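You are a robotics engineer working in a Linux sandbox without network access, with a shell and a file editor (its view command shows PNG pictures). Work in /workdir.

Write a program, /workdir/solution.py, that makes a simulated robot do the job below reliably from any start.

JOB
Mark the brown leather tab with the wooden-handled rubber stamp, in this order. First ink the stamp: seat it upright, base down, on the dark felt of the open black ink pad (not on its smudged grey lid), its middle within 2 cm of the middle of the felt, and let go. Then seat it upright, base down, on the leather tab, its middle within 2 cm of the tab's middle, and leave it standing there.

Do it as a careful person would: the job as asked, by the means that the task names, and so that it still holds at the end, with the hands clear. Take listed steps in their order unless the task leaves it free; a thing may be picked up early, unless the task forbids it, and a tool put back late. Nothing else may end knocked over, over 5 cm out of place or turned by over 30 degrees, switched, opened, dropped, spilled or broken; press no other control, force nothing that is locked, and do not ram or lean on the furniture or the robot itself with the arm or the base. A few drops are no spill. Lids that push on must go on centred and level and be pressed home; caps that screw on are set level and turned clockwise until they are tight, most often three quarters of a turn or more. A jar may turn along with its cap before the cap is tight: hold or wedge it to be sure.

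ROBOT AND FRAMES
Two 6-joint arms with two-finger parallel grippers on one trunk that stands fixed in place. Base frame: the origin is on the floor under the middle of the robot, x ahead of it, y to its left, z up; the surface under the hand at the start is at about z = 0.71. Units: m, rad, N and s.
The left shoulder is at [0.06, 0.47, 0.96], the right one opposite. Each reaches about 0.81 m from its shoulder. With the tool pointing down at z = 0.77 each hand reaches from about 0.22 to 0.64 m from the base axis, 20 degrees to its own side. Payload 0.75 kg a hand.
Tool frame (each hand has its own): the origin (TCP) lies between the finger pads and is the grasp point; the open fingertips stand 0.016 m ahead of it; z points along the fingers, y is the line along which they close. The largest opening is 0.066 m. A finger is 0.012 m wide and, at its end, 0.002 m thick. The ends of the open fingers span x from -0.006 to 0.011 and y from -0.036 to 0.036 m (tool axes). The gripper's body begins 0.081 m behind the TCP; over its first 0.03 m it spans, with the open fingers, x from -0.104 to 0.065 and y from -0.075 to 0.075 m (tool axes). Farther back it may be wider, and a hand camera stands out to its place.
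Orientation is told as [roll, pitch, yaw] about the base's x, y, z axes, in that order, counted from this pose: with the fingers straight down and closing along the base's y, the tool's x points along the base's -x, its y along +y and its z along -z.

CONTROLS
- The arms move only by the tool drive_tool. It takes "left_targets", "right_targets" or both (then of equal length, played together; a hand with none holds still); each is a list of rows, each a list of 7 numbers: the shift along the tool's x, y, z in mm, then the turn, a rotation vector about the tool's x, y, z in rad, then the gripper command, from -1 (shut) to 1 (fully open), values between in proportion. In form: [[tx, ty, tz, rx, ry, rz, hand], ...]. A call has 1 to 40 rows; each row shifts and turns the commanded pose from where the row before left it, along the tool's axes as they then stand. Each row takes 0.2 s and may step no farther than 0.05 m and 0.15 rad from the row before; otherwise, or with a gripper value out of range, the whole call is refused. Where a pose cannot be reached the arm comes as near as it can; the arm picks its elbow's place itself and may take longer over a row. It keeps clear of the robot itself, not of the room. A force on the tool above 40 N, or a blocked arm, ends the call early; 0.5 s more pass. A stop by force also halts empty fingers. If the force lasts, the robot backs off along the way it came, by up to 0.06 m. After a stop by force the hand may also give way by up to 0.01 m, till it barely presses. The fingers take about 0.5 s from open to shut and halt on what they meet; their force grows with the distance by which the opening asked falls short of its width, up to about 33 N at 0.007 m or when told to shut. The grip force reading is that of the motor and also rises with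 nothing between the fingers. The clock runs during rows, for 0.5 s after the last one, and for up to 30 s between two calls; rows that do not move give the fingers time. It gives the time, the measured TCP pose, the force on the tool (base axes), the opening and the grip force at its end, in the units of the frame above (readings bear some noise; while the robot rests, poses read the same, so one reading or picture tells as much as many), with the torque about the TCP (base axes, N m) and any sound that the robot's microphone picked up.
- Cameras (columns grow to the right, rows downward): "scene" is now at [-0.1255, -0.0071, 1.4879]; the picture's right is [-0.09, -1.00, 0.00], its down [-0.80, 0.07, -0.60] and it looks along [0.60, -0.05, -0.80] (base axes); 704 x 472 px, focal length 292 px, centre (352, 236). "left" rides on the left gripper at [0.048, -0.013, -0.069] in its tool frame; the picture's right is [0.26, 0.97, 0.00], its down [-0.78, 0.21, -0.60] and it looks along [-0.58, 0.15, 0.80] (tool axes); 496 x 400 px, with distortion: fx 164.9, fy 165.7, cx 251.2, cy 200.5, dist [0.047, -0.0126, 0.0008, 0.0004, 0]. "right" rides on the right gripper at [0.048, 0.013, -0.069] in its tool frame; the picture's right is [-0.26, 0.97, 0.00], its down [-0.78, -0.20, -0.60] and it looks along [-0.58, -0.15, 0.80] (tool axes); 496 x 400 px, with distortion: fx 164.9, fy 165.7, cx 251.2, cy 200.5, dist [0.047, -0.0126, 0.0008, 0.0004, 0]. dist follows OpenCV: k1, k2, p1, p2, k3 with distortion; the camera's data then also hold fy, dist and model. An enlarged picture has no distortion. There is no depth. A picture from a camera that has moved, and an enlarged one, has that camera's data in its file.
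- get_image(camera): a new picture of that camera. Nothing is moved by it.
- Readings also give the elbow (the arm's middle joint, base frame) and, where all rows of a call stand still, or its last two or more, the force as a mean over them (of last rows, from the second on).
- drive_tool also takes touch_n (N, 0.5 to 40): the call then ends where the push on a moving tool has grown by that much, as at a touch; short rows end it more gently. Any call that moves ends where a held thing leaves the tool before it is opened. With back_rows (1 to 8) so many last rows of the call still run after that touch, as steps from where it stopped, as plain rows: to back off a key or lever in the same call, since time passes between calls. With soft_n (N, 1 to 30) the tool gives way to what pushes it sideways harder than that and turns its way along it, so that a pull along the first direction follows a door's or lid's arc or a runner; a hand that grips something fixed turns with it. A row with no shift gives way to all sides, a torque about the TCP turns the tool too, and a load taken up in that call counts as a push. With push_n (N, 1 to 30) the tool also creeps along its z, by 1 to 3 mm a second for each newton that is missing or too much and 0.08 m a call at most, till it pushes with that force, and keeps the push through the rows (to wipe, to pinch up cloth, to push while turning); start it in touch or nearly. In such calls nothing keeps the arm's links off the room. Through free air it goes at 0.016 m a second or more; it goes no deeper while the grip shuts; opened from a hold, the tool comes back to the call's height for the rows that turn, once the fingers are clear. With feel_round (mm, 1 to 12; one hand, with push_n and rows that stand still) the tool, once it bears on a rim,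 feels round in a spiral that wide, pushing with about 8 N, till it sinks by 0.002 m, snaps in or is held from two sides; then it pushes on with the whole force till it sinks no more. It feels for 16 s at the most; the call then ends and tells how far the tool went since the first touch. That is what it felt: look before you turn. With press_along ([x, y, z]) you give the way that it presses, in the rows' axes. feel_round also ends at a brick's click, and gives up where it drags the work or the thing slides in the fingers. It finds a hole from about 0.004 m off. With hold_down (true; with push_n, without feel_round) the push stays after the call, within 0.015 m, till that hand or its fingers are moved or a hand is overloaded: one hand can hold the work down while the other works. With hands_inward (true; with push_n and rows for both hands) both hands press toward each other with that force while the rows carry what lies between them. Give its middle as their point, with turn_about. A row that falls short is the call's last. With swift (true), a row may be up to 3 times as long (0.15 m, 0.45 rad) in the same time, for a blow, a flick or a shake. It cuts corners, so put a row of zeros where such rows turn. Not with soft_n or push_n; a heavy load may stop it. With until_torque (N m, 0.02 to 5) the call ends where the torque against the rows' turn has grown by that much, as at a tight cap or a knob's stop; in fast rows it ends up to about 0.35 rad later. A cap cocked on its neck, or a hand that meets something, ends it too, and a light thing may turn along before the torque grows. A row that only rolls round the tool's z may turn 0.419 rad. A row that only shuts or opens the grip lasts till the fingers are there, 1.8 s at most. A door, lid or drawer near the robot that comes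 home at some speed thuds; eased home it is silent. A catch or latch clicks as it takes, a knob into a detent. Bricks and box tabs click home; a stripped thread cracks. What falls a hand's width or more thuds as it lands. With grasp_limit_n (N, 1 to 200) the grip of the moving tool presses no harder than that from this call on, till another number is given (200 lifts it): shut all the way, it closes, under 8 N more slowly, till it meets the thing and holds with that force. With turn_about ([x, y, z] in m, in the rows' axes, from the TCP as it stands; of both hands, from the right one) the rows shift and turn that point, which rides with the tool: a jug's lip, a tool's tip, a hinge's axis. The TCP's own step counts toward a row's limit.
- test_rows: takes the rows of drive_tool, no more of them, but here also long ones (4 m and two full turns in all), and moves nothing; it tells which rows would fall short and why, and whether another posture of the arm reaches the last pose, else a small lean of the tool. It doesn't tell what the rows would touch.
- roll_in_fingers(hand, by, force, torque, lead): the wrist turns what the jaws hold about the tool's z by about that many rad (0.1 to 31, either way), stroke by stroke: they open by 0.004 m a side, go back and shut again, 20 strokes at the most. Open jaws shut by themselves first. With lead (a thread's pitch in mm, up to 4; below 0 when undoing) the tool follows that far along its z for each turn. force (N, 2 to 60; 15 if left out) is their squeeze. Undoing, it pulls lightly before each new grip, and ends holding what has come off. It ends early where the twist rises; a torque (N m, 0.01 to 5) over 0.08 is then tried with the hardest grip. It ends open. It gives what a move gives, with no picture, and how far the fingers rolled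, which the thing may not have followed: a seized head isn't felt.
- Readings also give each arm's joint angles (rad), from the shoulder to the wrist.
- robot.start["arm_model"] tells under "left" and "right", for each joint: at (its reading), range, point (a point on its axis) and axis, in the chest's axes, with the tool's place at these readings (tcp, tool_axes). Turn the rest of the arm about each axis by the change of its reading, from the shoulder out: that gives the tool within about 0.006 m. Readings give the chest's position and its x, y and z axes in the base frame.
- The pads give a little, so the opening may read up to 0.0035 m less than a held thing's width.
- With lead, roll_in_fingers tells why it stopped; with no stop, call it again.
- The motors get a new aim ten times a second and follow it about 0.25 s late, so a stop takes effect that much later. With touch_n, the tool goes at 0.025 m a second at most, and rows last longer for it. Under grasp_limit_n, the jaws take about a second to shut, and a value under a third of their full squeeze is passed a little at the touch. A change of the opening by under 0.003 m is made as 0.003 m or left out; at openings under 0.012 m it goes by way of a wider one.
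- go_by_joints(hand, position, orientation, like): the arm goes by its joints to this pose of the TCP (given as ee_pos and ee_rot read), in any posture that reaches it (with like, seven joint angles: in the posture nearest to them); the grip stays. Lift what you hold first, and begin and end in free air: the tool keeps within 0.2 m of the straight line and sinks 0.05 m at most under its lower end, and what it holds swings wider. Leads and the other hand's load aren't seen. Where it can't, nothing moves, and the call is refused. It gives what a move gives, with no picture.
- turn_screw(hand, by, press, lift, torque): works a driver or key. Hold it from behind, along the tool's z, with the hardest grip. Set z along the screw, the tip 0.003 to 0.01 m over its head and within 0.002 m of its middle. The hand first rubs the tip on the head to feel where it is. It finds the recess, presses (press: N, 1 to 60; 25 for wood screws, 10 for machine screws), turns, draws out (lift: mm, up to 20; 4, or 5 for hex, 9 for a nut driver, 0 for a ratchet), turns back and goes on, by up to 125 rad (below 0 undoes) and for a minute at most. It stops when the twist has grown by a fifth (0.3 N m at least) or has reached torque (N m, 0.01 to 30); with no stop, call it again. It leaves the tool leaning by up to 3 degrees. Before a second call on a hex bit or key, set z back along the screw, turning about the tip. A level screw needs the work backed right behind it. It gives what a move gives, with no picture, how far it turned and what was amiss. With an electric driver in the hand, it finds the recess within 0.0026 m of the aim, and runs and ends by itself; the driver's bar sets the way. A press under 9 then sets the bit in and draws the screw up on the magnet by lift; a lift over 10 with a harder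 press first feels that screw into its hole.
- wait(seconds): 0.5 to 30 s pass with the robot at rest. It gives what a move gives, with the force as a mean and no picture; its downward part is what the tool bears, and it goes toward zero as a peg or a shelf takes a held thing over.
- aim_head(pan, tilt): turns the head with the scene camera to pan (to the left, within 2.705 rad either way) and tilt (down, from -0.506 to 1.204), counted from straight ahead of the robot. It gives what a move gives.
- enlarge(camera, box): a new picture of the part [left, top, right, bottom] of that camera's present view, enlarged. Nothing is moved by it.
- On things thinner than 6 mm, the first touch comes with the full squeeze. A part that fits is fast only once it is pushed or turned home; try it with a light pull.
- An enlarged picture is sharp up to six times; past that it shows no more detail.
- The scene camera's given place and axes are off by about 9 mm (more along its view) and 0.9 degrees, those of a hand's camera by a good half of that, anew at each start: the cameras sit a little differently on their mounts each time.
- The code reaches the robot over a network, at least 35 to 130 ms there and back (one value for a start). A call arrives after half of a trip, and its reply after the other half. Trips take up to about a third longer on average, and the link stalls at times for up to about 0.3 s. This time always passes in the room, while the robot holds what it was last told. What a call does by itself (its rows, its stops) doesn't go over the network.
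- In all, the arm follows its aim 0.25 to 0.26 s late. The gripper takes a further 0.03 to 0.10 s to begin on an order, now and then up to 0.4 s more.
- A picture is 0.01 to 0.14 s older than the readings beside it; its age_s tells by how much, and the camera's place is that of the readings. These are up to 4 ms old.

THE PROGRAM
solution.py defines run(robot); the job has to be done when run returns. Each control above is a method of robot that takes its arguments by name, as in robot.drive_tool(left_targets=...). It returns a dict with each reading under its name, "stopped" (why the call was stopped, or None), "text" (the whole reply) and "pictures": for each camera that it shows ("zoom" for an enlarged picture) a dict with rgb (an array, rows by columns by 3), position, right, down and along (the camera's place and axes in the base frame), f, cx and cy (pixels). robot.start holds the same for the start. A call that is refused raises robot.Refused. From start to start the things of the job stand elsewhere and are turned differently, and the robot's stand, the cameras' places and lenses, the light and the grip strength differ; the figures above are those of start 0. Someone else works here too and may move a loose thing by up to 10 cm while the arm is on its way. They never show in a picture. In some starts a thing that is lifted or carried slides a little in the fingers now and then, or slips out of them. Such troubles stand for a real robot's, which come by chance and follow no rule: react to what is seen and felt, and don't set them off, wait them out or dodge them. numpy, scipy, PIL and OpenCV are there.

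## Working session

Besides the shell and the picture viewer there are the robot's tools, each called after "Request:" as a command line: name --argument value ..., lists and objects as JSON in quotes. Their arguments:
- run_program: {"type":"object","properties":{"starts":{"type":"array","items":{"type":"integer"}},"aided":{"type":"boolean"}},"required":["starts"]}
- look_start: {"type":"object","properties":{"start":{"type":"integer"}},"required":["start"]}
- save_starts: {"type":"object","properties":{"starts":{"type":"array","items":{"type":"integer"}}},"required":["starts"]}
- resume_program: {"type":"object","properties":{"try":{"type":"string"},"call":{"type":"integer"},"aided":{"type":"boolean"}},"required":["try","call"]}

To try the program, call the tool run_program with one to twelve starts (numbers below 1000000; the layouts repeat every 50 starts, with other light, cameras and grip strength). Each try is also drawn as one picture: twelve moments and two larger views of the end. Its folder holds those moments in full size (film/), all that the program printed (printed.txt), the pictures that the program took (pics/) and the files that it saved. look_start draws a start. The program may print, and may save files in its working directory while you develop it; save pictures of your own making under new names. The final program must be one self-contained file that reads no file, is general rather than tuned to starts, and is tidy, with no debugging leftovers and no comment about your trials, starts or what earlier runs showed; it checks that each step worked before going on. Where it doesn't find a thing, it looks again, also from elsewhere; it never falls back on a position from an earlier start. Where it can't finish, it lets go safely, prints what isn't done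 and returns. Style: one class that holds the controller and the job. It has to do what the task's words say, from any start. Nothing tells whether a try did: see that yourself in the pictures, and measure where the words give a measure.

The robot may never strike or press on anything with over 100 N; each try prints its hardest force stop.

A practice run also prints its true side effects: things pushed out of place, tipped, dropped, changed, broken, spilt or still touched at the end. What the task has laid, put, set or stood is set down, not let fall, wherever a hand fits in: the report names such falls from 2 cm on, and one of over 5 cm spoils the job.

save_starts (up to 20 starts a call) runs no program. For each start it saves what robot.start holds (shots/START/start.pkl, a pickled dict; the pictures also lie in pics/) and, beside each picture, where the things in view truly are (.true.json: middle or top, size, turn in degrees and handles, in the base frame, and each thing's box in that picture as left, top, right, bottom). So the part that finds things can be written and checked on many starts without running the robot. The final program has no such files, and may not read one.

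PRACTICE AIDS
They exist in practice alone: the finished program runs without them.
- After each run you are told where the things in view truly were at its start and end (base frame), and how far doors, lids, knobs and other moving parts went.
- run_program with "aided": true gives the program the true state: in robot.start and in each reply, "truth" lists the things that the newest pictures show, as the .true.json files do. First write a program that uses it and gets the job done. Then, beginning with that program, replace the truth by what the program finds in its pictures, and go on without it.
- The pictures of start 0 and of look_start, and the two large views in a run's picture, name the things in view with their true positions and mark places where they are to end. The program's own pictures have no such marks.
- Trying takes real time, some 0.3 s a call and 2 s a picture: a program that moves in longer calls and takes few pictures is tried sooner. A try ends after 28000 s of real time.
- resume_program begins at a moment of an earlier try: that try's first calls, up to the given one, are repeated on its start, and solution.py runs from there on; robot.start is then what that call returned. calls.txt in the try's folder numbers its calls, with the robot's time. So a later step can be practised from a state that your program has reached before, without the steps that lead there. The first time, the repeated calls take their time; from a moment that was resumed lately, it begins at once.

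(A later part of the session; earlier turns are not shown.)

Request:
run_program --starts '[295,296,310,329,314,339,301,302,303,304,305,306]'

```text
start 295: the program ran to its end; ended at 128 s after 90 calls; force stops 0; side effects: none; picture: runs/026_start295/film.png
truly, at the start (base frame, m): rubber stamp middle [0.413, 0.117, 0.749], turned -90.0 degrees; ink pad top [0.264, 0.069, 0.724], turned -93.0 degrees; middle of the leather tab top [0.248, -0.154, 0.713], turned 160.0 degrees; snap fastener middle [0.528, -0.151, 0.712], turned -56.0 degrees; leather tab middle [0.248, -0.154, 0.712], turned 70.0 degrees; snap fastener middle [0.539, -0.168, 0.712], turned -53.0 degrees; snap fastener middle [0.549, -0.151, 0.712], turned -85.0 degrees; zip bag middle [0.546, -0.091, 0.711], its own corners [[0.508, -0.129, 0.711], [0.566, -0.141, 0.711], [0.584, -0.058, 0.711], [0.525, -0.046, 0.711]], 100% lying open; snap fastener middle [0.561, -0.17, 0.712], turned -86.0 degrees; ink pad middle [0.3, 0.067, 0.718], turned -93.0 degrees; snap fastener middle [0.588, -0.099, 0.712], turned -44.0 degrees; snap fastener middle [0.593, -0.117, 0.712], turned -64.0 degrees; snap fastener middle [0.598, -0.084, 0.712], turned -17.0 degrees; shirt button middle [0.659, -0.058, 0.711], turned -24.0 degrees; snap tray middle [0.582, 0.123, 0.734], turned -90.0 degrees; shank button middle [0.701, -0.106, 0.714], turned -78.0 degrees
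truly, at the end (base frame, m): rubber stamp middle [0.255, -0.151, 0.752], turned -111.0 degrees; ink pad top [0.264, 0.069, 0.724], turned -93.0 degrees; middle of the leather tab top [0.248, -0.153, 0.713], turned 160.0 degrees; zip bag middle [0.526, 0.423, 0.741], its own corners [[0.582, 0.434, 0.737], [0.532, 0.482, 0.746], [0.47, 0.414, 0.746], [0.524, 0.369, 0.746]], 100% lying open; zip bag middle [0.552, 0.426, 0.742], its own corners [[0.542, 0.364, 0.743], [0.605, 0.392, 0.744], [0.563, 0.486, 0.741], [0.501, 0.453, 0.751]], 100% lying open; zip bag middle [0.564, 0.36, 0.741], its own corners [[0.513, 0.407, 0.749], [0.507, 0.322, 0.732], [0.611, 0.313, 0.747], [0.618, 0.398, 0.739]], 100% lying open; zip bag middle [0.565, 0.475, 0.742], its own corners [[0.59, 0.414, 0.739], [0.63, 0.482, 0.74], [0.542, 0.533, 0.751], [0.505, 0.464, 0.751]], 100% lying open; zip bag middle [0.557, 0.504, 0.738], its own corners [[0.559, 0.442, 0.736], [0.615, 0.484, 0.738], [0.558, 0.56, 0.725], [0.503, 0.516, 0.724]], 97% lying open; zip bag middle [0.6, 0.445, 0.74], its own corners [[0.603, 0.378, 0.738], [0.665, 0.43, 0.74], [0.599, 0.509, 0.747], [0.539, 0.455, 0.741]], 100% lying open; zip bag middle [0.587, 0.324, 0.742], its own corners [[0.593, 0.386, 0.738], [0.532, 0.354, 0.746], [0.578, 0.264, 0.739], [0.64, 0.299, 0.745]], 100% lying open; bag wad middle [0.604, 0.386, 0.726], turned -93.0 degrees; bag wad middle [0.604, 0.464, 0.726], turned -87.0 degrees; zip bag middle [0.621, 0.501, 0.743], its own corners [[0.582, 0.542, 0.748], [0.569, 0.483, 0.743], [0.657, 0.462, 0.743], [0.67, 0.521, 0.738]], 100% lying open; zip bag middle [0.65, 0.439, 0.741], its own corners [[0.65, 0.502, 0.737], [0.591, 0.463, 0.744], [0.647, 0.38, 0.737], [0.706, 0.42, 0.748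]], 100% lying open; zip bag middle [0.648, 0.367, 0.74], its own corners [[0.584, 0.391, 0.744], [0.598, 0.322, 0.743], [0.707, 0.343, 0.737], [0.692, 0.41, 0.752]], 100% lying open; plastic basin middle [0.635, 0.424, 0.728], turned -90.0 degrees
The stamp stands on the ink pad.
The stamp stands on the leather tab.

start 296: the program ran to its end; ended at 136 s after 94 calls; force stops 0; side effects: none; picture: runs/026_start296/film.png
truly, at the start (base frame, m): rubber stamp middle [0.402, 0.181, 0.749], turned -90.0 degrees; ink pad top [0.271, 0.004, 0.724], turned 160.0 degrees; middle of the leather tab top [0.236, -0.194, 0.713], turned -32.0 degrees; snap tray middle [0.532, 0.173, 0.734], turned -90.0 degrees; leather tab middle [0.236, -0.194, 0.712], turned -122.0 degrees; zip bag middle [0.537, 0.374, 0.742], its own corners [[0.543, 0.436, 0.738], [0.482, 0.404, 0.746], [0.528, 0.314, 0.739], [0.59, 0.349, 0.745]], 100% lying open; snap fastener middle [0.489, -0.118, 0.712], turned -53.0 degrees; snap fastener middle [0.478, -0.101, 0.712], turned -56.0 degrees; zip bag middle [0.514, 0.41, 0.741], its own corners [[0.463, 0.457, 0.749], [0.457, 0.372, 0.732], [0.561, 0.363, 0.747], [0.568, 0.448, 0.739]], 100% lying open; snap fastener middle [0.499, -0.101, 0.712], turned -85.0 degrees; snap fastener middle [0.511, -0.12, 0.712], turned -86.0 degrees; zip bag middle [0.595, 0.375, 0.741], its own corners [[0.639, 0.413, 0.734], [0.57, 0.428, 0.739], [0.551, 0.34, 0.749], [0.621, 0.327, 0.753]], 100% lying open; zip bag middle [0.496, -0.041, 0.711], its own corners [[0.458, -0.079, 0.711], [0.516, -0.091, 0.711], [0.534, -0.008, 0.711], [0.475, 0.004, 0.711]], 100% lying open; ink pad middle [0.259, -0.03, 0.718], turned 160.0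 degrees; zip bag middle [0.476, 0.473, 0.741], its own corners [[0.532, 0.484, 0.737], [0.482, 0.532, 0.746], [0.42, 0.465, 0.746], [0.474, 0.419, 0.746]], 100% lying open; zip bag middle [0.502, 0.476, 0.742], its own corners [[0.492, 0.414, 0.743], [0.555, 0.442, 0.744], [0.513, 0.536, 0.741], [0.451, 0.503, 0.751]], 100% lying open
truly, at the end (base frame, m): rubber stamp middle [0.238, -0.194, 0.752], turned 57.0 degrees; ink pad top [0.271, 0.004, 0.724], turned 160.0 degrees; middle of the leather tab top [0.236, -0.194, 0.713], turned -32.0 degrees; zip bag middle [0.476, 0.473, 0.741], its own corners [[0.532, 0.484, 0.737], [0.482, 0.532, 0.746], [0.42, 0.465, 0.746], [0.474, 0.419, 0.746]], 100% lying open; zip bag middle [0.514, 0.41, 0.741], its own corners [[0.463, 0.457, 0.749], [0.457, 0.372, 0.732], [0.561, 0.363, 0.747], [0.568, 0.448, 0.739]], 100% lying open; zip bag middle [0.502, 0.476, 0.742], its own corners [[0.492, 0.414, 0.743], [0.555, 0.442, 0.744], [0.513, 0.536, 0.741], [0.451, 0.503, 0.751]], 100% lying open; zip bag middle [0.537, 0.374, 0.742], its own corners [[0.543, 0.436, 0.738], [0.482, 0.404, 0.746], [0.528, 0.314, 0.739], [0.59, 0.349, 0.745]], 100% lying open; zip bag middle [0.515, 0.525, 0.742], its own corners [[0.54, 0.464, 0.739], [0.58, 0.532, 0.74], [0.492, 0.583, 0.751], [0.455, 0.514, 0.751]], 100% lying open; zip bag middle [0.507, 0.554, 0.738], its own corners [[0.509, 0.492, 0.736], [0.565, 0.534, 0.738], [0.508, 0.61, 0.725], [0.453, 0.566, 0.724]], 97% lying open; zip bag middle [0.55, 0.495, 0.74], its own corners [[0.553, 0.428, 0.738], [0.615, 0.48, 0.74], [0.549, 0.559, 0.747], [0.489, 0.505, 0.741]], 100% lying open; bag wad middle [0.554, 0.436, 0.726], turned -93.0 degrees; bag wad middle [0.554, 0.514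, 0.726], turned -87.0 degrees; zip bag middle [0.598, 0.417, 0.74], its own corners [[0.534, 0.441, 0.744], [0.548, 0.372, 0.743], [0.657, 0.393, 0.737], [0.642, 0.46, 0.752]], 100% lying open; zip bag middle [0.595, 0.375, 0.741], its own corners [[0.639, 0.413, 0.734], [0.57, 0.428, 0.739], [0.551, 0.34, 0.749], [0.621, 0.327, 0.753]], 100% lying open; zip bag middle [0.572, 0.551, 0.743], its own corners [[0.532, 0.592, 0.748], [0.519, 0.533, 0.743], [0.607, 0.512, 0.743], [0.62, 0.571, 0.738]], 100% lying open; zip bag middle [0.6, 0.489, 0.741], its own corners [[0.6, 0.552, 0.737], [0.541, 0.513, 0.744], [0.597, 0.43, 0.737], [0.656, 0.47, 0.748]], 100% lying open
The stamp stands on the ink pad.
The stamp stands on the leather tab.

start 310: the program ran to its end; ended at 263 s after 176 calls; force stops 0; side effects: none; picture: runs/026_start310/film.png
truly, at the start (base frame, m): rubber stamp middle [0.468, 0.11, 0.749], turned -90.0 degrees; ink pad top [0.241, 0.014, 0.724], turned -107.0 degrees; middle of the leather tab top [0.439, -0.236, 0.713], turned 62.0 degrees; leather tab middle [0.439, -0.236, 0.712], turned -28.0 degrees; snap tray middle [0.582, 0.123, 0.734], turned -90.0 degrees; ink pad middle [0.276, 0.003, 0.718], turned -107.0 degrees; snap fastener middle [0.528, -0.151, 0.712], turned -56.0 degrees; snap fastener middle [0.539, -0.168, 0.712], turned -53.0 degrees; snap fastener middle [0.549, -0.151, 0.712], turned -85.0 degrees; snap fastener middle [0.561, -0.17, 0.712], turned -86.0 degrees; zip bag middle [0.546, -0.091, 0.711], its own corners [[0.508, -0.129, 0.711], [0.566, -0.141, 0.711], [0.584, -0.058, 0.711], [0.525, -0.046, 0.711]], 100% lying open; snap fastener middle [0.593, -0.117, 0.712], turned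 -64.0 degrees; zip bag middle [0.587, 0.324, 0.742], its own corners [[0.593, 0.386, 0.738], [0.532, 0.354, 0.746], [0.578, 0.264, 0.739], [0.64, 0.299, 0.745]], 100% lying open; zip bag middle [0.564, 0.36, 0.741], its own corners [[0.513, 0.407, 0.749], [0.507, 0.322, 0.732], [0.611, 0.313, 0.747], [0.618, 0.398, 0.739]], 100% lying open; zip bag middle [0.644, 0.325, 0.741], its own corners [[0.689, 0.363, 0.734], [0.62, 0.378, 0.739], [0.601, 0.29, 0.749], [0.671, 0.277, 0.753]], 100% lying open; zip bag middle [0.526, 0.423, 0.741], its own corners [[0.582, 0.434, 0.737], [0.532, 0.482, 0.746], [0.47, 0.414, 0.746], [0.524, 0.369, 0.746]], 100% lying open
truly, at the end (base frame, m): rubber stamp middle [0.438, -0.238, 0.752], turned 153.0 degrees; ink pad top [0.242, 0.014, 0.724], turned -107.0 degrees; middle of the leather tab top [0.44, -0.237, 0.713], turned 62.0 degrees; zip bag middle [0.526, 0.423, 0.741], its own corners [[0.582, 0.434, 0.737], [0.532, 0.482, 0.746], [0.47, 0.414, 0.746], [0.524, 0.369, 0.746]], 100% lying open; zip bag middle [0.552, 0.426, 0.742], its own corners [[0.542, 0.364, 0.743], [0.605, 0.392, 0.744], [0.563, 0.486, 0.741], [0.501, 0.453, 0.751]], 100% lying open; zip bag middle [0.564, 0.36, 0.741], its own corners [[0.513, 0.407, 0.749], [0.507, 0.322, 0.732], [0.611, 0.313, 0.747], [0.618, 0.398, 0.739]], 100% lying open; zip bag middle [0.565, 0.475, 0.742], its own corners [[0.59, 0.414, 0.739], [0.63, 0.482, 0.74], [0.542, 0.533, 0.751], [0.505, 0.464, 0.751]], 100% lying open; zip bag middle [0.557, 0.504, 0.738], its own corners [[0.559, 0.442, 0.736], [0.615, 0.484, 0.738], [0.558, 0.56, 0.725], [0.503, 0.516, 0.724]], 97% lying open; leather tab middle [0.44, -0.237, 0.712], turned -28.0 degrees; zip bag middle [0.6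, 0.445, 0.74], its own corners [[0.603, 0.378, 0.738], [0.665, 0.43, 0.74], [0.599, 0.509, 0.747], [0.539, 0.455, 0.741]], 100% lying open; zip bag middle [0.587, 0.324, 0.742], its own corners [[0.593, 0.386, 0.738], [0.532, 0.354, 0.746], [0.578, 0.264, 0.739], [0.64, 0.299, 0.745]], 100% lying open; bag wad middle [0.604, 0.386, 0.726], turned -93.0 degrees; bag wad middle [0.604, 0.464, 0.726], turned -87.0 degrees; zip bag middle [0.621, 0.501, 0.743], its own corners [[0.582, 0.542, 0.748], [0.569, 0.483, 0.743], [0.657, 0.462, 0.743], [0.67, 0.521, 0.738]], 100% lying open; zip bag middle [0.65, 0.439, 0.741], its own corners [[0.65, 0.502, 0.737], [0.591, 0.463, 0.744], [0.647, 0.38, 0.737], [0.706, 0.42, 0.748]], 100% lying open; zip bag middle [0.648, 0.367, 0.74], its own corners [[0.584, 0.391, 0.744], [0.598, 0.322, 0.743], [0.707, 0.343, 0.737], [0.692, 0.41, 0.752]], 100% lying open
The stamp stands on the ink pad.
The stamp stands on the leather tab.

start 329: the program ran to its end; ended at 135 s after 86 calls; force stops 0; side effects: none; picture: runs/026_start329/film.png
truly, at the start (base frame, m): rubber stamp middle [0.236, 0.205, 0.749], turned -90.0 degrees; ink pad top [0.246, -0.076, 0.724], turned -65.0 degrees; middle of the leather tab top [0.405, -0.062, 0.713], turned -98.0 degrees; snap tray middle [0.582, 0.173, 0.734], turned -90.0 degrees; leather tab middle [0.405, -0.062, 0.712], turned 172.0 degrees; ink pad middle [0.279, -0.061, 0.718], turned -65.0 degrees; zip bag middle [0.587, 0.374, 0.742], its own corners [[0.593, 0.436, 0.738], [0.532, 0.404, 0.746], [0.578, 0.314, 0.739], [0.64, 0.349, 0.745]], 100% lying open; zip bag middle [0.564, 0.41, 0.741], its own corners [[0.513, 0.457, 0.749], [0.507, 0.372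, 0.732], [0.611, 0.363, 0.747], [0.618, 0.448, 0.739]], 100% lying open; snap fastener middle [0.528, -0.101, 0.712], turned -56.0 degrees; zip bag middle [0.526, 0.473, 0.741], its own corners [[0.582, 0.484, 0.737], [0.532, 0.532, 0.746], [0.47, 0.464, 0.746], [0.524, 0.419, 0.746]], 100% lying open; zip bag middle [0.645, 0.375, 0.741], its own corners [[0.689, 0.413, 0.734], [0.62, 0.428, 0.739], [0.601, 0.34, 0.749], [0.671, 0.327, 0.753]], 100% lying open; snap fastener middle [0.539, -0.118, 0.712], turned -53.0 degrees; zip bag middle [0.552, 0.476, 0.742], its own corners [[0.542, 0.414, 0.743], [0.605, 0.442, 0.744], [0.563, 0.536, 0.741], [0.501, 0.503, 0.751]], 100% lying open; snap fastener middle [0.549, -0.101, 0.712], turned -85.0 degrees; zip bag middle [0.546, -0.041, 0.711], its own corners [[0.508, -0.079, 0.711], [0.566, -0.091, 0.711], [0.584, -0.008, 0.711], [0.525, 0.004, 0.711]], 100% lying open; bag wad middle [0.604, 0.436, 0.726], turned -93.0 degrees
truly, at the end (base frame, m): rubber stamp middle [0.41, -0.064, 0.752], turned -8.0 degrees; ink pad top [0.246, -0.076, 0.724], turned -65.0 degrees; middle of the leather tab top [0.405, -0.062, 0.713], turned -98.0 degrees; zip bag middle [0.526, 0.473, 0.741], its own corners [[0.582, 0.484, 0.737], [0.532, 0.532, 0.746], [0.47, 0.464, 0.746], [0.524, 0.419, 0.746]], 100% lying open; zip bag middle [0.552, 0.476, 0.742], its own corners [[0.542, 0.414, 0.743], [0.605, 0.442, 0.744], [0.563, 0.536, 0.741], [0.501, 0.503, 0.751]], 100% lying open; zip bag middle [0.564, 0.41, 0.741], its own corners [[0.513, 0.457, 0.749], [0.507, 0.372, 0.732], [0.611, 0.363, 0.747], [0.618, 0.448, 0.739]], 100% lying open; zip bag middle [0.587, 0.374, 0.742], its own corners [[0.593, 0.436, 0.738], [0.532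, 0.404, 0.746], [0.578, 0.314, 0.739], [0.64, 0.349, 0.745]], 100% lying open; zip bag middle [0.565, 0.525, 0.742], its own corners [[0.59, 0.464, 0.739], [0.63, 0.532, 0.74], [0.542, 0.583, 0.751], [0.505, 0.514, 0.751]], 100% lying open; zip bag middle [0.557, 0.554, 0.738], its own corners [[0.559, 0.492, 0.736], [0.615, 0.534, 0.738], [0.558, 0.61, 0.725], [0.503, 0.566, 0.724]], 97% lying open; zip bag middle [0.6, 0.495, 0.74], its own corners [[0.603, 0.428, 0.738], [0.665, 0.48, 0.74], [0.599, 0.559, 0.747], [0.539, 0.505, 0.741]], 100% lying open; bag wad middle [0.604, 0.436, 0.726], turned -93.0 degrees; bag wad middle [0.604, 0.514, 0.726], turned -87.0 degrees; zip bag middle [0.648, 0.417, 0.74], its own corners [[0.584, 0.441, 0.744], [0.598, 0.372, 0.743], [0.707, 0.393, 0.737], [0.692, 0.46, 0.752]], 100% lying open; zip bag middle [0.645, 0.375, 0.741], its own corners [[0.689, 0.413, 0.734], [0.62, 0.428, 0.739], [0.601, 0.34, 0.749], [0.671, 0.327, 0.753]], 100% lying open; zip bag middle [0.622, 0.551, 0.743], its own corners [[0.582, 0.592, 0.748], [0.569, 0.533, 0.743], [0.657, 0.512, 0.743], [0.67, 0.571, 0.738]], 100% lying open; zip bag middle [0.65, 0.489, 0.741], its own corners [[0.65, 0.552, 0.737], [0.591, 0.513, 0.744], [0.647, 0.43, 0.737], [0.706, 0.47, 0.748]], 100% lying open
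The stamp stands on the ink pad.
The stamp stands on the leather tab.

start 314: the program ran to its end; ended at 137 s after 90 calls; force stops 0; side effects: none; picture: runs/026_start314/film.png
truly, at the start (base frame, m): rubber stamp middle [0.4, 0.136, 0.749], turned -90.0 degrees; ink pad top [0.24, -0.01, 0.724], turned -99.0 degrees; middle of the leather tab top [0.406, -0.18, 0.713], turned -17.0 degrees; leather tab middle [0.406, -0.18, 0.712], turned -107.0 degrees; snap fastener middle [0.528, -0.151, 0.712], turned -56.0 degrees; snap fastener middle [0.539, -0.168, 0.712], turned -53.0 degrees; snap fastener middle [0.549, -0.151, 0.712], turned -85.0 degrees; snap tray middle [0.582, 0.123, 0.734], turned -90.0 degrees; zip bag middle [0.546, -0.091, 0.711], its own corners [[0.508, -0.129, 0.711], [0.566, -0.141, 0.711], [0.584, -0.058, 0.711], [0.525, -0.046, 0.711]], 100% lying open; snap fastener middle [0.561, -0.17, 0.712], turned -86.0 degrees; ink pad middle [0.276, -0.016, 0.718], turned -99.0 degrees; snap fastener middle [0.588, -0.099, 0.712], turned -44.0 degrees; snap fastener middle [0.593, -0.117, 0.712], turned -64.0 degrees; snap fastener middle [0.598, -0.084, 0.712], turned -17.0 degrees; zip bag middle [0.587, 0.324, 0.742], its own corners [[0.593, 0.386, 0.738], [0.532, 0.354, 0.746], [0.578, 0.264, 0.739], [0.64, 0.299, 0.745]], 100% lying open; zip bag middle [0.564, 0.36, 0.741], its own corners [[0.513, 0.407, 0.749], [0.507, 0.322, 0.732], [0.611, 0.313, 0.747], [0.618, 0.398, 0.739]], 100% lying open
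truly, at the end (base frame, m): rubber stamp middle [0.41, -0.18, 0.752], turned -107.0 degrees; ink pad top [0.24, -0.01, 0.724], turned -99.0 degrees; middle of the leather tab top [0.406, -0.18, 0.713], turned -17.0 degrees; zip bag middle [0.526, 0.423, 0.741], its own corners [[0.582, 0.434, 0.737], [0.532, 0.482, 0.746], [0.47, 0.414, 0.746], [0.524, 0.369, 0.746]], 100% lying open; zip bag middle [0.552, 0.426, 0.742], its own corners [[0.542, 0.364, 0.743], [0.605, 0.392, 0.744], [0.563, 0.486, 0.741], [0.501, 0.453, 0.751]], 100% lying open; zip bag middle [0.564, 0.36, 0.741], its own corners [[0.513, 0.407, 0.749], [0.507, 0.322, 0.732], [0.611, 0.313, 0.747], [0.618, 0.398, 0.739]], 100% lying open; zip bag middle [0.565, 0.475, 0.742], its own corners [[0.59, 0.414, 0.739], [0.63, 0.482, 0.74], [0.542, 0.533, 0.751], [0.505, 0.464, 0.751]], 100% lying open; zip bag middle [0.557, 0.504, 0.738], its own corners [[0.559, 0.442, 0.736], [0.615, 0.484, 0.738], [0.558, 0.56, 0.725], [0.503, 0.516, 0.724]], 97% lying open; zip bag middle [0.6, 0.445, 0.74], its own corners [[0.603, 0.378, 0.738], [0.665, 0.43, 0.74], [0.599, 0.509, 0.747], [0.539, 0.455, 0.741]], 100% lying open; zip bag middle [0.587, 0.324, 0.742], its own corners [[0.593, 0.386, 0.738], [0.532, 0.354, 0.746], [0.578, 0.264, 0.739], [0.64, 0.299, 0.745]], 100% lying open; bag wad middle [0.604, 0.464, 0.726], turned -87.0 degrees; bag wad middle [0.604, 0.386, 0.726], turned -93.0 degrees; zip bag middle [0.621, 0.501, 0.743], its own corners [[0.582, 0.542, 0.748], [0.569, 0.483, 0.743], [0.657, 0.462, 0.743], [0.67, 0.521, 0.738]], 100% lying open; leather tab middle [0.406, -0.18, 0.712], turned -107.0 degrees; zip bag middle [0.65, 0.439, 0.741], its own corners [[0.65, 0.502, 0.737], [0.591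, 0.463, 0.744], [0.647, 0.38, 0.737], [0.706, 0.42, 0.748]], 100% lying open; zip bag middle [0.648, 0.367, 0.74], its own corners [[0.584, 0.391, 0.744], [0.598, 0.322, 0.743], [0.707, 0.343, 0.737], [0.692, 0.41, 0.752]], 100% lying open
The stamp stands on the ink pad.
The stamp stands on the leather tab.

start 339: the program ran to its end; ended at 124 s after 82 calls; force stops 0; side effects: none; picture: runs/026_start339/film.png
truly, at the start (base frame, m): rubber stamp middle [0.279, 0.167, 0.749], turned -90.0 degrees; ink pad top [0.381, -0.025, 0.724], turned 99.0 degrees; middle of the leather tab top [0.405, -0.146, 0.713], turned 93.0 degrees; snap tray middle [0.532, 0.124, 0.734], turned -90.0 degrees; leather tab middle [0.405, -0.146, 0.712], turned 3.0 degrees; ink pad middle [0.345, -0.031, 0.718], turned 99.0 degrees; snap fastener middle [0.478, -0.151, 0.712], turned -55.0 degrees; zip bag middle [0.537, 0.324, 0.742], its own corners [[0.543, 0.386, 0.738], [0.482, 0.354, 0.746], [0.528, 0.265, 0.739], [0.59, 0.299, 0.745]], 100% lying open; snap fastener middle [0.489, -0.167, 0.712], turned -53.0 degrees; snap fastener middle [0.499, -0.15, 0.712], turned -85.0 degrees; zip bag middle [0.514, 0.36, 0.741], its own corners [[0.463, 0.407, 0.749], [0.457, 0.322, 0.732], [0.561, 0.313, 0.747], [0.567, 0.398, 0.739]], 100% lying open; zip bag middle [0.496, -0.091, 0.711], its own corners [[0.458, -0.129, 0.711], [0.516, -0.141, 0.711], [0.534, -0.058, 0.711], [0.475, -0.045, 0.711]], 100% lying open; snap fastener middle [0.511, -0.17, 0.712], turned -86.0 degrees; zip bag middle [0.594, 0.325, 0.741], its own corners [[0.639, 0.363, 0.734], [0.57, 0.378, 0.739], [0.551, 0.29, 0.749], [0.621, 0.277, 0.753]], 100% lying open; snap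 fastener middle [0.538, -0.099, 0.712], turned -44.0 degrees; snap fastener middle [0.543, -0.116, 0.712], turned -64.0 degrees
truly, at the end (base frame, m): rubber stamp middle [0.409, -0.144, 0.752], turned 3.0 degrees; ink pad top [0.381, -0.025, 0.724], turned 99.0 degrees; middle of the leather tab top [0.405, -0.146, 0.713], turned 93.0 degrees; zip bag middle [0.476, 0.423, 0.741], its own corners [[0.532, 0.434, 0.737], [0.482, 0.482, 0.746], [0.42, 0.415, 0.746], [0.474, 0.369, 0.746]], 100% lying open; zip bag middle [0.502, 0.426, 0.742], its own corners [[0.492, 0.364, 0.743], [0.555, 0.392, 0.744], [0.513, 0.486, 0.741], [0.451, 0.453, 0.751]], 100% lying open; zip bag middle [0.515, 0.475, 0.742], its own corners [[0.54, 0.414, 0.739], [0.58, 0.483, 0.74], [0.492, 0.533, 0.751], [0.455, 0.464, 0.751]], 100% lying open; zip bag middle [0.514, 0.36, 0.741], its own corners [[0.463, 0.407, 0.749], [0.457, 0.322, 0.732], [0.561, 0.313, 0.747], [0.567, 0.398, 0.739]], 100% lying open; zip bag middle [0.507, 0.504, 0.738], its own corners [[0.509, 0.443, 0.736], [0.565, 0.484, 0.738], [0.508, 0.56, 0.725], [0.453, 0.516, 0.724]], 97% lying open; zip bag middle [0.55, 0.445, 0.74], its own corners [[0.553, 0.378, 0.738], [0.615, 0.43, 0.74], [0.549, 0.509, 0.747], [0.489, 0.455, 0.741]], 100% lying open; zip bag middle [0.537, 0.324, 0.742], its own corners [[0.543, 0.386, 0.738], [0.482, 0.354, 0.746], [0.528, 0.265, 0.739], [0.59, 0.299, 0.745]], 100% lying open; bag wad middle [0.554, 0.464, 0.726], turned -87.0 degrees; bag wad middle [0.554, 0.386, 0.726], turned -93.0 degrees; zip bag middle [0.571, 0.501, 0.743], its own corners [[0.532, 0.542, 0.748], [0.519, 0.483, 0.743], [0.607, 0.462, 0.743], [0.62, 0.521, 0.738]], 100% lying open; zip bag middle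 [0.6, 0.44, 0.741], its own corners [[0.6, 0.503, 0.737], [0.541, 0.463, 0.744], [0.597, 0.38, 0.737], [0.656, 0.42, 0.748]], 100% lying open; zip bag middle [0.598, 0.368, 0.74], its own corners [[0.534, 0.391, 0.744], [0.547, 0.322, 0.743], [0.656, 0.343, 0.737], [0.642, 0.41, 0.752]], 100% lying open; plastic basin middle [0.585, 0.424, 0.728], turned -90.0 degrees
The stamp stands on the ink pad.
The stamp stands on the leather tab.

start 301: the program ran to its end; ended at 124 s after 85 calls; force stops 0; side effects: none; picture: runs/026_start301/film.png
truly, at the start (base frame, m): rubber stamp middle [0.356, 0.182, 0.749], turned -90.0 degrees; ink pad top [0.421, -0.088, 0.724], turned 152.0 degrees; middle of the leather tab top [0.269, -0.265, 0.713], turned -132.0 degrees; snap tray middle [0.582, 0.123, 0.734], turned -90.0 degrees; ink pad middle [0.404, -0.12, 0.718], turned 152.0 degrees; leather tab middle [0.269, -0.265, 0.712], turned 138.0 degrees; zip bag middle [0.546, -0.091, 0.711], its own corners [[0.508, -0.129, 0.711], [0.566, -0.141, 0.711], [0.584, -0.058, 0.711], [0.525, -0.046, 0.711]], 100% lying open; snap fastener middle [0.528, -0.151, 0.712], turned -56.0 degrees; snap fastener middle [0.539, -0.168, 0.712], turned -53.0 degrees; zip bag middle [0.587, 0.324, 0.742], its own corners [[0.593, 0.386, 0.738], [0.532, 0.354, 0.746], [0.578, 0.264, 0.739], [0.64, 0.299, 0.745]], 100% lying open; snap fastener middle [0.549, -0.151, 0.712], turned -85.0 degrees; zip bag middle [0.564, 0.36, 0.741], its own corners [[0.513, 0.407, 0.749], [0.507, 0.322, 0.732], [0.611, 0.313, 0.747], [0.618, 0.398, 0.739]], 100% lying open; zip bag middle [0.644, 0.325, 0.741], its own corners [[0.689, 0.363, 0.734], [0.62, 0.378, 0.739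], [0.601, 0.29, 0.749], [0.671, 0.277, 0.753]], 100% lying open; zip bag middle [0.526, 0.423, 0.741], its own corners [[0.582, 0.434, 0.737], [0.532, 0.482, 0.746], [0.47, 0.414, 0.746], [0.524, 0.369, 0.746]], 100% lying open; zip bag middle [0.552, 0.426, 0.742], its own corners [[0.542, 0.364, 0.743], [0.605, 0.392, 0.744], [0.563, 0.486, 0.741], [0.501, 0.453, 0.751]], 100% lying open; bag wad middle [0.604, 0.386, 0.726], turned -93.0 degrees
truly, at the end (base frame, m): rubber stamp middle [0.273, -0.267, 0.752], turned -43.0 degrees; ink pad top [0.421, -0.088, 0.724], turned 152.0 degrees; middle of the leather tab top [0.269, -0.265, 0.713], turned -132.0 degrees; zip bag middle [0.526, 0.423, 0.741], its own corners [[0.582, 0.434, 0.737], [0.532, 0.482, 0.746], [0.47, 0.414, 0.746], [0.524, 0.369, 0.746]], 100% lying open; zip bag middle [0.552, 0.426, 0.742], its own corners [[0.542, 0.364, 0.743], [0.605, 0.392, 0.744], [0.563, 0.486, 0.741], [0.501, 0.453, 0.751]], 100% lying open; zip bag middle [0.564, 0.36, 0.741], its own corners [[0.513, 0.407, 0.749], [0.507, 0.322, 0.732], [0.611, 0.313, 0.747], [0.618, 0.398, 0.739]], 100% lying open; zip bag middle [0.565, 0.475, 0.742], its own corners [[0.59, 0.414, 0.739], [0.63, 0.482, 0.74], [0.542, 0.533, 0.751], [0.505, 0.464, 0.751]], 100% lying open; zip bag middle [0.557, 0.504, 0.738], its own corners [[0.559, 0.442, 0.736], [0.615, 0.484, 0.738], [0.558, 0.56, 0.725], [0.503, 0.516, 0.724]], 97% lying open; leather tab middle [0.269, -0.265, 0.712], turned 138.0 degrees; zip bag middle [0.6, 0.445, 0.74], its own corners [[0.603, 0.378, 0.738], [0.665, 0.43, 0.74], [0.599, 0.509, 0.747], [0.539, 0.455, 0.741]], 100% lying open; zip bag middle [0.587, 0.324, 0.742], its own corners [[0.593, 0.386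, 0.738], [0.532, 0.354, 0.746], [0.578, 0.264, 0.739], [0.64, 0.299, 0.745]], 100% lying open; bag wad middle [0.604, 0.386, 0.726], turned -93.0 degrees; bag wad middle [0.604, 0.464, 0.726], turned -87.0 degrees; zip bag middle [0.621, 0.501, 0.743], its own corners [[0.582, 0.542, 0.748], [0.569, 0.483, 0.743], [0.657, 0.462, 0.743], [0.67, 0.521, 0.738]], 100% lying open; zip bag middle [0.65, 0.439, 0.741], its own corners [[0.65, 0.502, 0.737], [0.591, 0.463, 0.744], [0.647, 0.38, 0.737], [0.706, 0.42, 0.748]], 100% lying open; zip bag middle [0.648, 0.367, 0.74], its own corners [[0.584, 0.391, 0.744], [0.598, 0.322, 0.743], [0.707, 0.343, 0.737], [0.692, 0.41, 0.752]], 100% lying open
The stamp stands on the ink pad.
The stamp stands on the leather tab.

start 302: the program ran to its end; ended at 125 s after 89 calls; force stops 0; side effects: none; picture: runs/026_start302/film.png
truly, at the start (base frame, m): rubber stamp middle [0.33, 0.252, 0.749], turned -90.0 degrees; ink pad top [0.326, -0.029, 0.724], turned 34.0 degrees; middle of the leather tab top [0.241, -0.121, 0.713], turned 87.0 degrees; zip bag middle [0.587, 0.374, 0.742], its own corners [[0.593, 0.436, 0.738], [0.532, 0.404, 0.746], [0.578, 0.314, 0.739], [0.64, 0.349, 0.745]], 100% lying open; zip bag middle [0.564, 0.41, 0.741], its own corners [[0.513, 0.457, 0.749], [0.507, 0.372, 0.732], [0.611, 0.363, 0.747], [0.618, 0.448, 0.739]], 100% lying open; snap tray middle [0.582, 0.173, 0.734], turned -90.0 degrees; zip bag middle [0.526, 0.473, 0.741], its own corners [[0.582, 0.484, 0.737], [0.532, 0.532, 0.746], [0.47, 0.464, 0.746], [0.524, 0.419, 0.746]], 100% lying open; zip bag middle [0.552, 0.476, 0.742], its own corners [[0.542, 0.414, 0.743], [0.605, 0.442, 0.744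], [0.563, 0.536, 0.741], [0.501, 0.503, 0.751]], 100% lying open; zip bag middle [0.645, 0.375, 0.741], its own corners [[0.689, 0.413, 0.734], [0.62, 0.428, 0.739], [0.601, 0.34, 0.749], [0.671, 0.327, 0.753]], 100% lying open; bag wad middle [0.604, 0.436, 0.726], turned -93.0 degrees; zip bag middle [0.648, 0.417, 0.74], its own corners [[0.584, 0.441, 0.744], [0.598, 0.372, 0.743], [0.707, 0.393, 0.737], [0.692, 0.46, 0.752]], 100% lying open; ink pad middle [0.306, 0.001, 0.718], turned 34.0 degrees; snap fastener middle [0.528, -0.101, 0.712], turned -56.0 degrees; snap fastener middle [0.539, -0.118, 0.712], turned -53.0 degrees; leather tab middle [0.241, -0.121, 0.712], turned -3.0 degrees; snap fastener middle [0.549, -0.101, 0.712], turned -85.0 degrees
truly, at the end (base frame, m): rubber stamp middle [0.243, -0.126, 0.752], turned 178.0 degrees; ink pad top [0.326, -0.029, 0.724], turned 34.0 degrees; middle of the leather tab top [0.241, -0.121, 0.713], turned 87.0 degrees; zip bag middle [0.526, 0.473, 0.741], its own corners [[0.582, 0.484, 0.737], [0.532, 0.532, 0.746], [0.47, 0.464, 0.746], [0.524, 0.419, 0.746]], 100% lying open; zip bag middle [0.552, 0.476, 0.742], its own corners [[0.542, 0.414, 0.743], [0.605, 0.442, 0.744], [0.563, 0.536, 0.741], [0.501, 0.503, 0.751]], 100% lying open; zip bag middle [0.564, 0.41, 0.741], its own corners [[0.513, 0.457, 0.749], [0.507, 0.372, 0.732], [0.611, 0.363, 0.747], [0.618, 0.448, 0.739]], 100% lying open; zip bag middle [0.587, 0.374, 0.742], its own corners [[0.593, 0.436, 0.738], [0.532, 0.404, 0.746], [0.578, 0.314, 0.739], [0.64, 0.349, 0.745]], 100% lying open; zip bag middle [0.565, 0.525, 0.742], its own corners [[0.59, 0.464, 0.739], [0.63, 0.532, 0.74], [0.542, 0.583, 0.751], [0.505, 0.514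, 0.751]], 100% lying open; zip bag middle [0.557, 0.554, 0.738], its own corners [[0.559, 0.492, 0.736], [0.615, 0.534, 0.738], [0.558, 0.61, 0.725], [0.503, 0.566, 0.724]], 97% lying open; zip bag middle [0.6, 0.495, 0.74], its own corners [[0.603, 0.428, 0.738], [0.665, 0.48, 0.74], [0.599, 0.559, 0.747], [0.539, 0.505, 0.741]], 100% lying open; bag wad middle [0.604, 0.436, 0.726], turned -93.0 degrees; bag wad middle [0.604, 0.514, 0.726], turned -87.0 degrees; zip bag middle [0.648, 0.417, 0.74], its own corners [[0.584, 0.441, 0.744], [0.598, 0.372, 0.743], [0.707, 0.393, 0.737], [0.692, 0.46, 0.752]], 100% lying open; zip bag middle [0.645, 0.375, 0.741], its own corners [[0.689, 0.413, 0.734], [0.62, 0.428, 0.739], [0.601, 0.34, 0.749], [0.671, 0.327, 0.753]], 100% lying open; zip bag middle [0.622, 0.551, 0.743], its own corners [[0.582, 0.592, 0.748], [0.569, 0.533, 0.743], [0.657, 0.512, 0.743], [0.67, 0.571, 0.738]], 100% lying open; zip bag middle [0.65, 0.489, 0.741], its own corners [[0.65, 0.552, 0.737], [0.591, 0.513, 0.744], [0.647, 0.43, 0.737], [0.706, 0.47, 0.748]], 100% lying open
The stamp stands on the ink pad.
The stamp stands on the leather tab.

start 303: the program ran to its end; ended at 126 s after 87 calls; force stops 0; side effects: none; picture: runs/026_start303/film.png
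truly, at the start (base frame, m): rubber stamp middle [0.325, 0.162, 0.749], turned -90.0 degrees; ink pad top [0.469, -0.123, 0.724], turned -59.0 degrees; middle of the leather tab top [0.469, -0.28, 0.713], turned 68.0 degrees; leather tab middle [0.469, -0.28, 0.712], turned -22.0 degrees; ink pad middle [0.5, -0.104, 0.718], turned -59.0 degrees; snap fastener middle [0.628, -0.151, 0.712], turned -55.0 degrees; snap tray middle [0.682, 0.124, 0.734], turned -90.0 degrees; zip bag middle [0.646, -0.091, 0.711], its own corners [[0.608, -0.129, 0.711], [0.666, -0.141, 0.711], [0.684, -0.058, 0.711], [0.625, -0.045, 0.711]], 100% lying open
truly, at the end (base frame, m): rubber stamp middle [0.469, -0.281, 0.752], turned -23.0 degrees; ink pad top [0.469, -0.123, 0.724], turned -59.0 degrees; middle of the leather tab top [0.469, -0.28, 0.713], turned 68.0 degrees; leather tab middle [0.469, -0.28, 0.712], turned -22.0 degrees; zip bag middle [0.626, 0.423, 0.741], its own corners [[0.682, 0.434, 0.737], [0.632, 0.482, 0.746], [0.57, 0.415, 0.746], [0.624, 0.369, 0.746]], 100% lying open; zip bag middle [0.652, 0.426, 0.742], its own corners [[0.642, 0.364, 0.743], [0.705, 0.392, 0.744], [0.663, 0.486, 0.741], [0.601, 0.453, 0.751]], 100% lying open; zip bag middle [0.664, 0.36, 0.741], its own corners [[0.613, 0.407, 0.749], [0.607, 0.322, 0.732], [0.711, 0.313, 0.747], [0.717, 0.398, 0.739]], 100% lying open; zip bag middle [0.657, 0.504, 0.738], its own corners [[0.659, 0.443, 0.736], [0.715, 0.484, 0.738], [0.658, 0.56, 0.725], [0.603, 0.516, 0.724]], 97% lying open; zip bag middle [0.665, 0.475, 0.742], its own corners [[0.69, 0.414, 0.739], [0.73, 0.483, 0.74], [0.642, 0.533, 0.751], [0.605, 0.464, 0.751]], 100% lying open; zip bag middle [0.687, 0.324, 0.742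], its own corners [[0.693, 0.386, 0.738], [0.632, 0.354, 0.746], [0.678, 0.265, 0.739], [0.74, 0.299, 0.745]], 100% lying open; zip bag middle [0.7, 0.445, 0.74], its own corners [[0.703, 0.378, 0.738], [0.765, 0.43, 0.74], [0.699, 0.509, 0.747], [0.639, 0.455, 0.741]], 100% lying open; ink pad middle [0.5, -0.104, 0.718], turned -59.0 degrees; bag wad middle [0.704, 0.464, 0.726], turned -87.0 degrees; bag wad middle [0.704, 0.386, 0.726], turned -93.0 degrees; zip bag middle [0.721, 0.501, 0.743], its own corners [[0.682, 0.542, 0.748], [0.669, 0.483, 0.743], [0.757, 0.462, 0.743], [0.77, 0.521, 0.738]], 100% lying open
The stamp stands on the ink pad.
The stamp stands on the leather tab.

start 304: the program ran to its end; ended at 122 s after 81 calls; force stops 0; side effects: none; picture: runs/026_start304/film.png
truly, at the start (base frame, m): rubber stamp middle [0.322, 0.129, 0.749], turned -90.0 degrees; ink pad top [0.322, 0.024, 0.724], turned -162.0 degrees; middle of the leather tab top [0.32, -0.175, 0.713], turned 152.0 degrees; ink pad middle [0.333, -0.011, 0.718], turned -162.0 degrees; leather tab middle [0.32, -0.175, 0.712], turned 62.0 degrees; snap tray middle [0.632, 0.124, 0.734], turned -90.0 degrees; snap fastener middle [0.578, -0.151, 0.712], turned -55.0 degrees; zip bag middle [0.637, 0.324, 0.742], its own corners [[0.643, 0.386, 0.738], [0.582, 0.354, 0.746], [0.628, 0.265, 0.739], [0.69, 0.299, 0.745]], 100% lying open; zip bag middle [0.614, 0.36, 0.741], its own corners [[0.563, 0.407, 0.749], [0.557, 0.322, 0.732], [0.661, 0.313, 0.747], [0.667, 0.398, 0.739]], 100% lying open; zip bag middle [0.596, -0.091, 0.711], its own corners [[0.558, -0.129, 0.711], [0.616, -0.141, 0.711], [0.634, -0.058, 0.711], [0.575, -0.045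, 0.711]], 100% lying open; zip bag middle [0.576, 0.423, 0.741], its own corners [[0.632, 0.434, 0.737], [0.582, 0.482, 0.746], [0.52, 0.415, 0.746], [0.574, 0.369, 0.746]], 100% lying open; zip bag middle [0.602, 0.426, 0.742], its own corners [[0.592, 0.364, 0.743], [0.655, 0.392, 0.744], [0.613, 0.486, 0.741], [0.551, 0.453, 0.751]], 100% lying open; zip bag middle [0.694, 0.325, 0.741], its own corners [[0.739, 0.363, 0.734], [0.67, 0.378, 0.739], [0.651, 0.29, 0.749], [0.721, 0.277, 0.753]], 100% lying open; bag wad middle [0.654, 0.386, 0.726], turned -93.0 degrees; zip bag middle [0.698, 0.368, 0.74], its own corners [[0.634, 0.391, 0.744], [0.647, 0.322, 0.743], [0.756, 0.343, 0.737], [0.742, 0.41, 0.752]], 100% lying open; zip bag middle [0.65, 0.445, 0.74], its own corners [[0.653, 0.378, 0.738], [0.715, 0.43, 0.74], [0.649, 0.509, 0.747], [0.589, 0.455, 0.741]], 100% lying open
truly, at the end (base frame, m): rubber stamp middle [0.316, -0.176, 0.752], turned -120.0 degrees; ink pad top [0.322, 0.024, 0.724], turned -162.0 degrees; middle of the leather tab top [0.32, -0.175, 0.713], turned 152.0 degrees; zip bag middle [0.576, 0.423, 0.741], its own corners [[0.632, 0.434, 0.737], [0.582, 0.482, 0.746], [0.52, 0.415, 0.746], [0.574, 0.369, 0.746]], 100% lying open; zip bag middle [0.602, 0.426, 0.742], its own corners [[0.592, 0.364, 0.743], [0.655, 0.392, 0.744], [0.613, 0.486, 0.741], [0.551, 0.453, 0.751]], 100% lying open; zip bag middle [0.614, 0.36, 0.741], its own corners [[0.563, 0.407, 0.749], [0.557, 0.322, 0.732], [0.661, 0.313, 0.747], [0.667, 0.398, 0.739]], 100% lying open; zip bag middle [0.615, 0.475, 0.742], its own corners [[0.64, 0.414, 0.739], [0.68, 0.483, 0.74], [0.592, 0.533, 0.751], [0.555, 0.464, 0.751]], 100% lying open; zip bag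 middle [0.607, 0.504, 0.738], its own corners [[0.609, 0.443, 0.736], [0.665, 0.484, 0.738], [0.608, 0.56, 0.725], [0.553, 0.516, 0.724]], 97% lying open; leather tab middle [0.32, -0.175, 0.712], turned 62.0 degrees; zip bag middle [0.65, 0.445, 0.74], its own corners [[0.653, 0.378, 0.738], [0.715, 0.43, 0.74], [0.649, 0.509, 0.747], [0.589, 0.455, 0.741]], 100% lying open; zip bag middle [0.637, 0.324, 0.742], its own corners [[0.643, 0.386, 0.738], [0.582, 0.354, 0.746], [0.628, 0.265, 0.739], [0.69, 0.299, 0.745]], 100% lying open; bag wad middle [0.654, 0.386, 0.726], turned -93.0 degrees; bag wad middle [0.654, 0.464, 0.726], turned -87.0 degrees; zip bag middle [0.671, 0.501, 0.743], its own corners [[0.632, 0.542, 0.748], [0.619, 0.483, 0.743], [0.707, 0.462, 0.743], [0.72, 0.521, 0.738]], 100% lying open; zip bag middle [0.7, 0.44, 0.741], its own corners [[0.7, 0.503, 0.737], [0.641, 0.463, 0.744], [0.697, 0.38, 0.737], [0.756, 0.42, 0.748]], 100% lying open; plastic basin middle [0.685, 0.424, 0.728], turned -90.0 degrees
The stamp stands on the ink pad.
The stamp stands on the leather tab.

start 305: the program ran to its end; ended at 120 s after 85 calls; force stops 0; side effects: none; picture: runs/026_start305/film.png
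truly, at the start (base frame, m): rubber stamp middle [0.463, 0.221, 0.749], turned -90.0 degrees; ink pad top [0.507, -0.029, 0.724], turned 144.0 degrees; middle of the leather tab top [0.52, -0.22, 0.713], turned 24.0 degrees; leather tab middle [0.52, -0.22, 0.712], turned -66.0 degrees; ink pad middle [0.486, -0.058, 0.718], turned 144.0 degrees
truly, at the end (base frame, m): rubber stamp middle [0.521, -0.221, 0.752], turned -65.0 degrees; ink pad top [0.507, -0.029, 0.724], turned 144.0 degrees; middle of the leather tab top [0.52, -0.22, 0.713], turned 24.0 degrees; leather tab middle [0.52, -0.22, 0.712], turned -66.0 degrees; zip bag middle [0.726, 0.423, 0.741], its own corners [[0.782, 0.433, 0.737], [0.732, 0.481, 0.746], [0.67, 0.414, 0.746], [0.724, 0.368, 0.746]], 100% lying open
The stamp stands on the ink pad.
The stamp stands on the leather tab.

start 306: the program ran to its end; ended at 131 s after 84 calls; force stops 0; side effects: none; picture: runs/026_start306/film.png
truly, at the start (base frame, m): rubber stamp middle [0.322, 0.117, 0.749], turned -90.0 degrees; ink pad top [0.253, -0.12, 0.724], turned -27.0 degrees; middle of the leather tab top [0.402, -0.178, 0.713], turned 50.0 degrees; leather tab middle [0.402, -0.178, 0.712], turned -40.0 degrees; snap fastener middle [0.489, -0.167, 0.712], turned -53.0 degrees; snap fastener middle [0.478, -0.151, 0.712], turned -55.0 degrees; snap fastener middle [0.511, -0.17, 0.712], turned -86.0 degrees; snap fastener middle [0.499, -0.15, 0.712], turned -85.0 degrees; ink pad middle [0.269, -0.088, 0.718], turned -27.0 degrees; zip bag middle [0.496, -0.091, 0.711], its own corners [[0.458, -0.129, 0.711], [0.516, -0.141, 0.711], [0.534, -0.058, 0.711], [0.475, -0.045, 0.711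]], 100% lying open; snap tray middle [0.532, 0.124, 0.734], turned -90.0 degrees; zip bag middle [0.537, 0.324, 0.742], its own corners [[0.543, 0.386, 0.738], [0.482, 0.354, 0.746], [0.528, 0.265, 0.739], [0.59, 0.299, 0.745]], 100% lying open; zip bag middle [0.514, 0.36, 0.741], its own corners [[0.463, 0.407, 0.749], [0.457, 0.322, 0.732], [0.561, 0.313, 0.747], [0.567, 0.398, 0.739]], 100% lying open; zip bag middle [0.594, 0.325, 0.741], its own corners [[0.639, 0.363, 0.734], [0.57, 0.378, 0.739], [0.551, 0.29, 0.749], [0.621, 0.277, 0.753]], 100% lying open; zip bag middle [0.476, 0.423, 0.741], its own corners [[0.532, 0.434, 0.737], [0.482, 0.482, 0.746], [0.42, 0.415, 0.746], [0.474, 0.369, 0.746]], 100% lying open; zip bag middle [0.502, 0.426, 0.742], its own corners [[0.492, 0.364, 0.743], [0.555, 0.392, 0.744], [0.513, 0.486, 0.741], [0.451, 0.453, 0.751]], 100% lying open
truly, at the end (base frame, m): rubber stamp middle [0.4, -0.175, 0.752], turned -40.0 degrees; ink pad top [0.253, -0.12, 0.724], turned -27.0 degrees; middle of the leather tab top [0.402, -0.178, 0.713], turned 50.0 degrees; zip bag middle [0.476, 0.423, 0.741], its own corners [[0.532, 0.434, 0.737], [0.482, 0.482, 0.746], [0.42, 0.415, 0.746], [0.474, 0.369, 0.746]], 100% lying open; zip bag middle [0.502, 0.426, 0.742], its own corners [[0.492, 0.364, 0.743], [0.555, 0.392, 0.744], [0.513, 0.486, 0.741], [0.451, 0.453, 0.751]], 100% lying open; zip bag middle [0.515, 0.475, 0.742], its own corners [[0.54, 0.414, 0.739], [0.58, 0.483, 0.74], [0.492, 0.533, 0.751], [0.455, 0.464, 0.751]], 100% lying open; zip bag middle [0.514, 0.36, 0.741], its own corners [[0.463, 0.407, 0.749], [0.457, 0.322, 0.732], [0.561, 0.313, 0.747], [0.567, 0.398, 0.739]], 100% lying open; zip bag middle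 [0.507, 0.504, 0.738], its own corners [[0.509, 0.443, 0.736], [0.565, 0.484, 0.738], [0.508, 0.56, 0.725], [0.453, 0.516, 0.724]], 97% lying open; zip bag middle [0.55, 0.445, 0.74], its own corners [[0.553, 0.378, 0.738], [0.615, 0.43, 0.74], [0.549, 0.509, 0.747], [0.489, 0.455, 0.741]], 100% lying open; zip bag middle [0.537, 0.324, 0.742], its own corners [[0.543, 0.386, 0.738], [0.482, 0.354, 0.746], [0.528, 0.265, 0.739], [0.59, 0.299, 0.745]], 100% lying open; bag wad middle [0.554, 0.464, 0.726], turned -87.0 degrees; bag wad middle [0.554, 0.386, 0.726], turned -93.0 degrees; zip bag middle [0.571, 0.501, 0.743], its own corners [[0.532, 0.542, 0.748], [0.519, 0.483, 0.743], [0.607, 0.462, 0.743], [0.62, 0.521, 0.738]], 100% lying open; zip bag middle [0.6, 0.44, 0.741], its own corners [[0.6, 0.503, 0.737], [0.541, 0.463, 0.744], [0.597, 0.38, 0.737], [0.656, 0.42, 0.748]], 100% lying open; zip bag middle [0.598, 0.368, 0.74], its own corners [[0.534, 0.391, 0.744], [0.547, 0.322, 0.743], [0.656, 0.343, 0.737], [0.642, 0.41, 0.752]], 100% lying open; plastic basin middle [0.585, 0.424, 0.728], turned -90.0 degrees
The stamp stands on the ink pad.
The stamp stands on the leather tab.
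```

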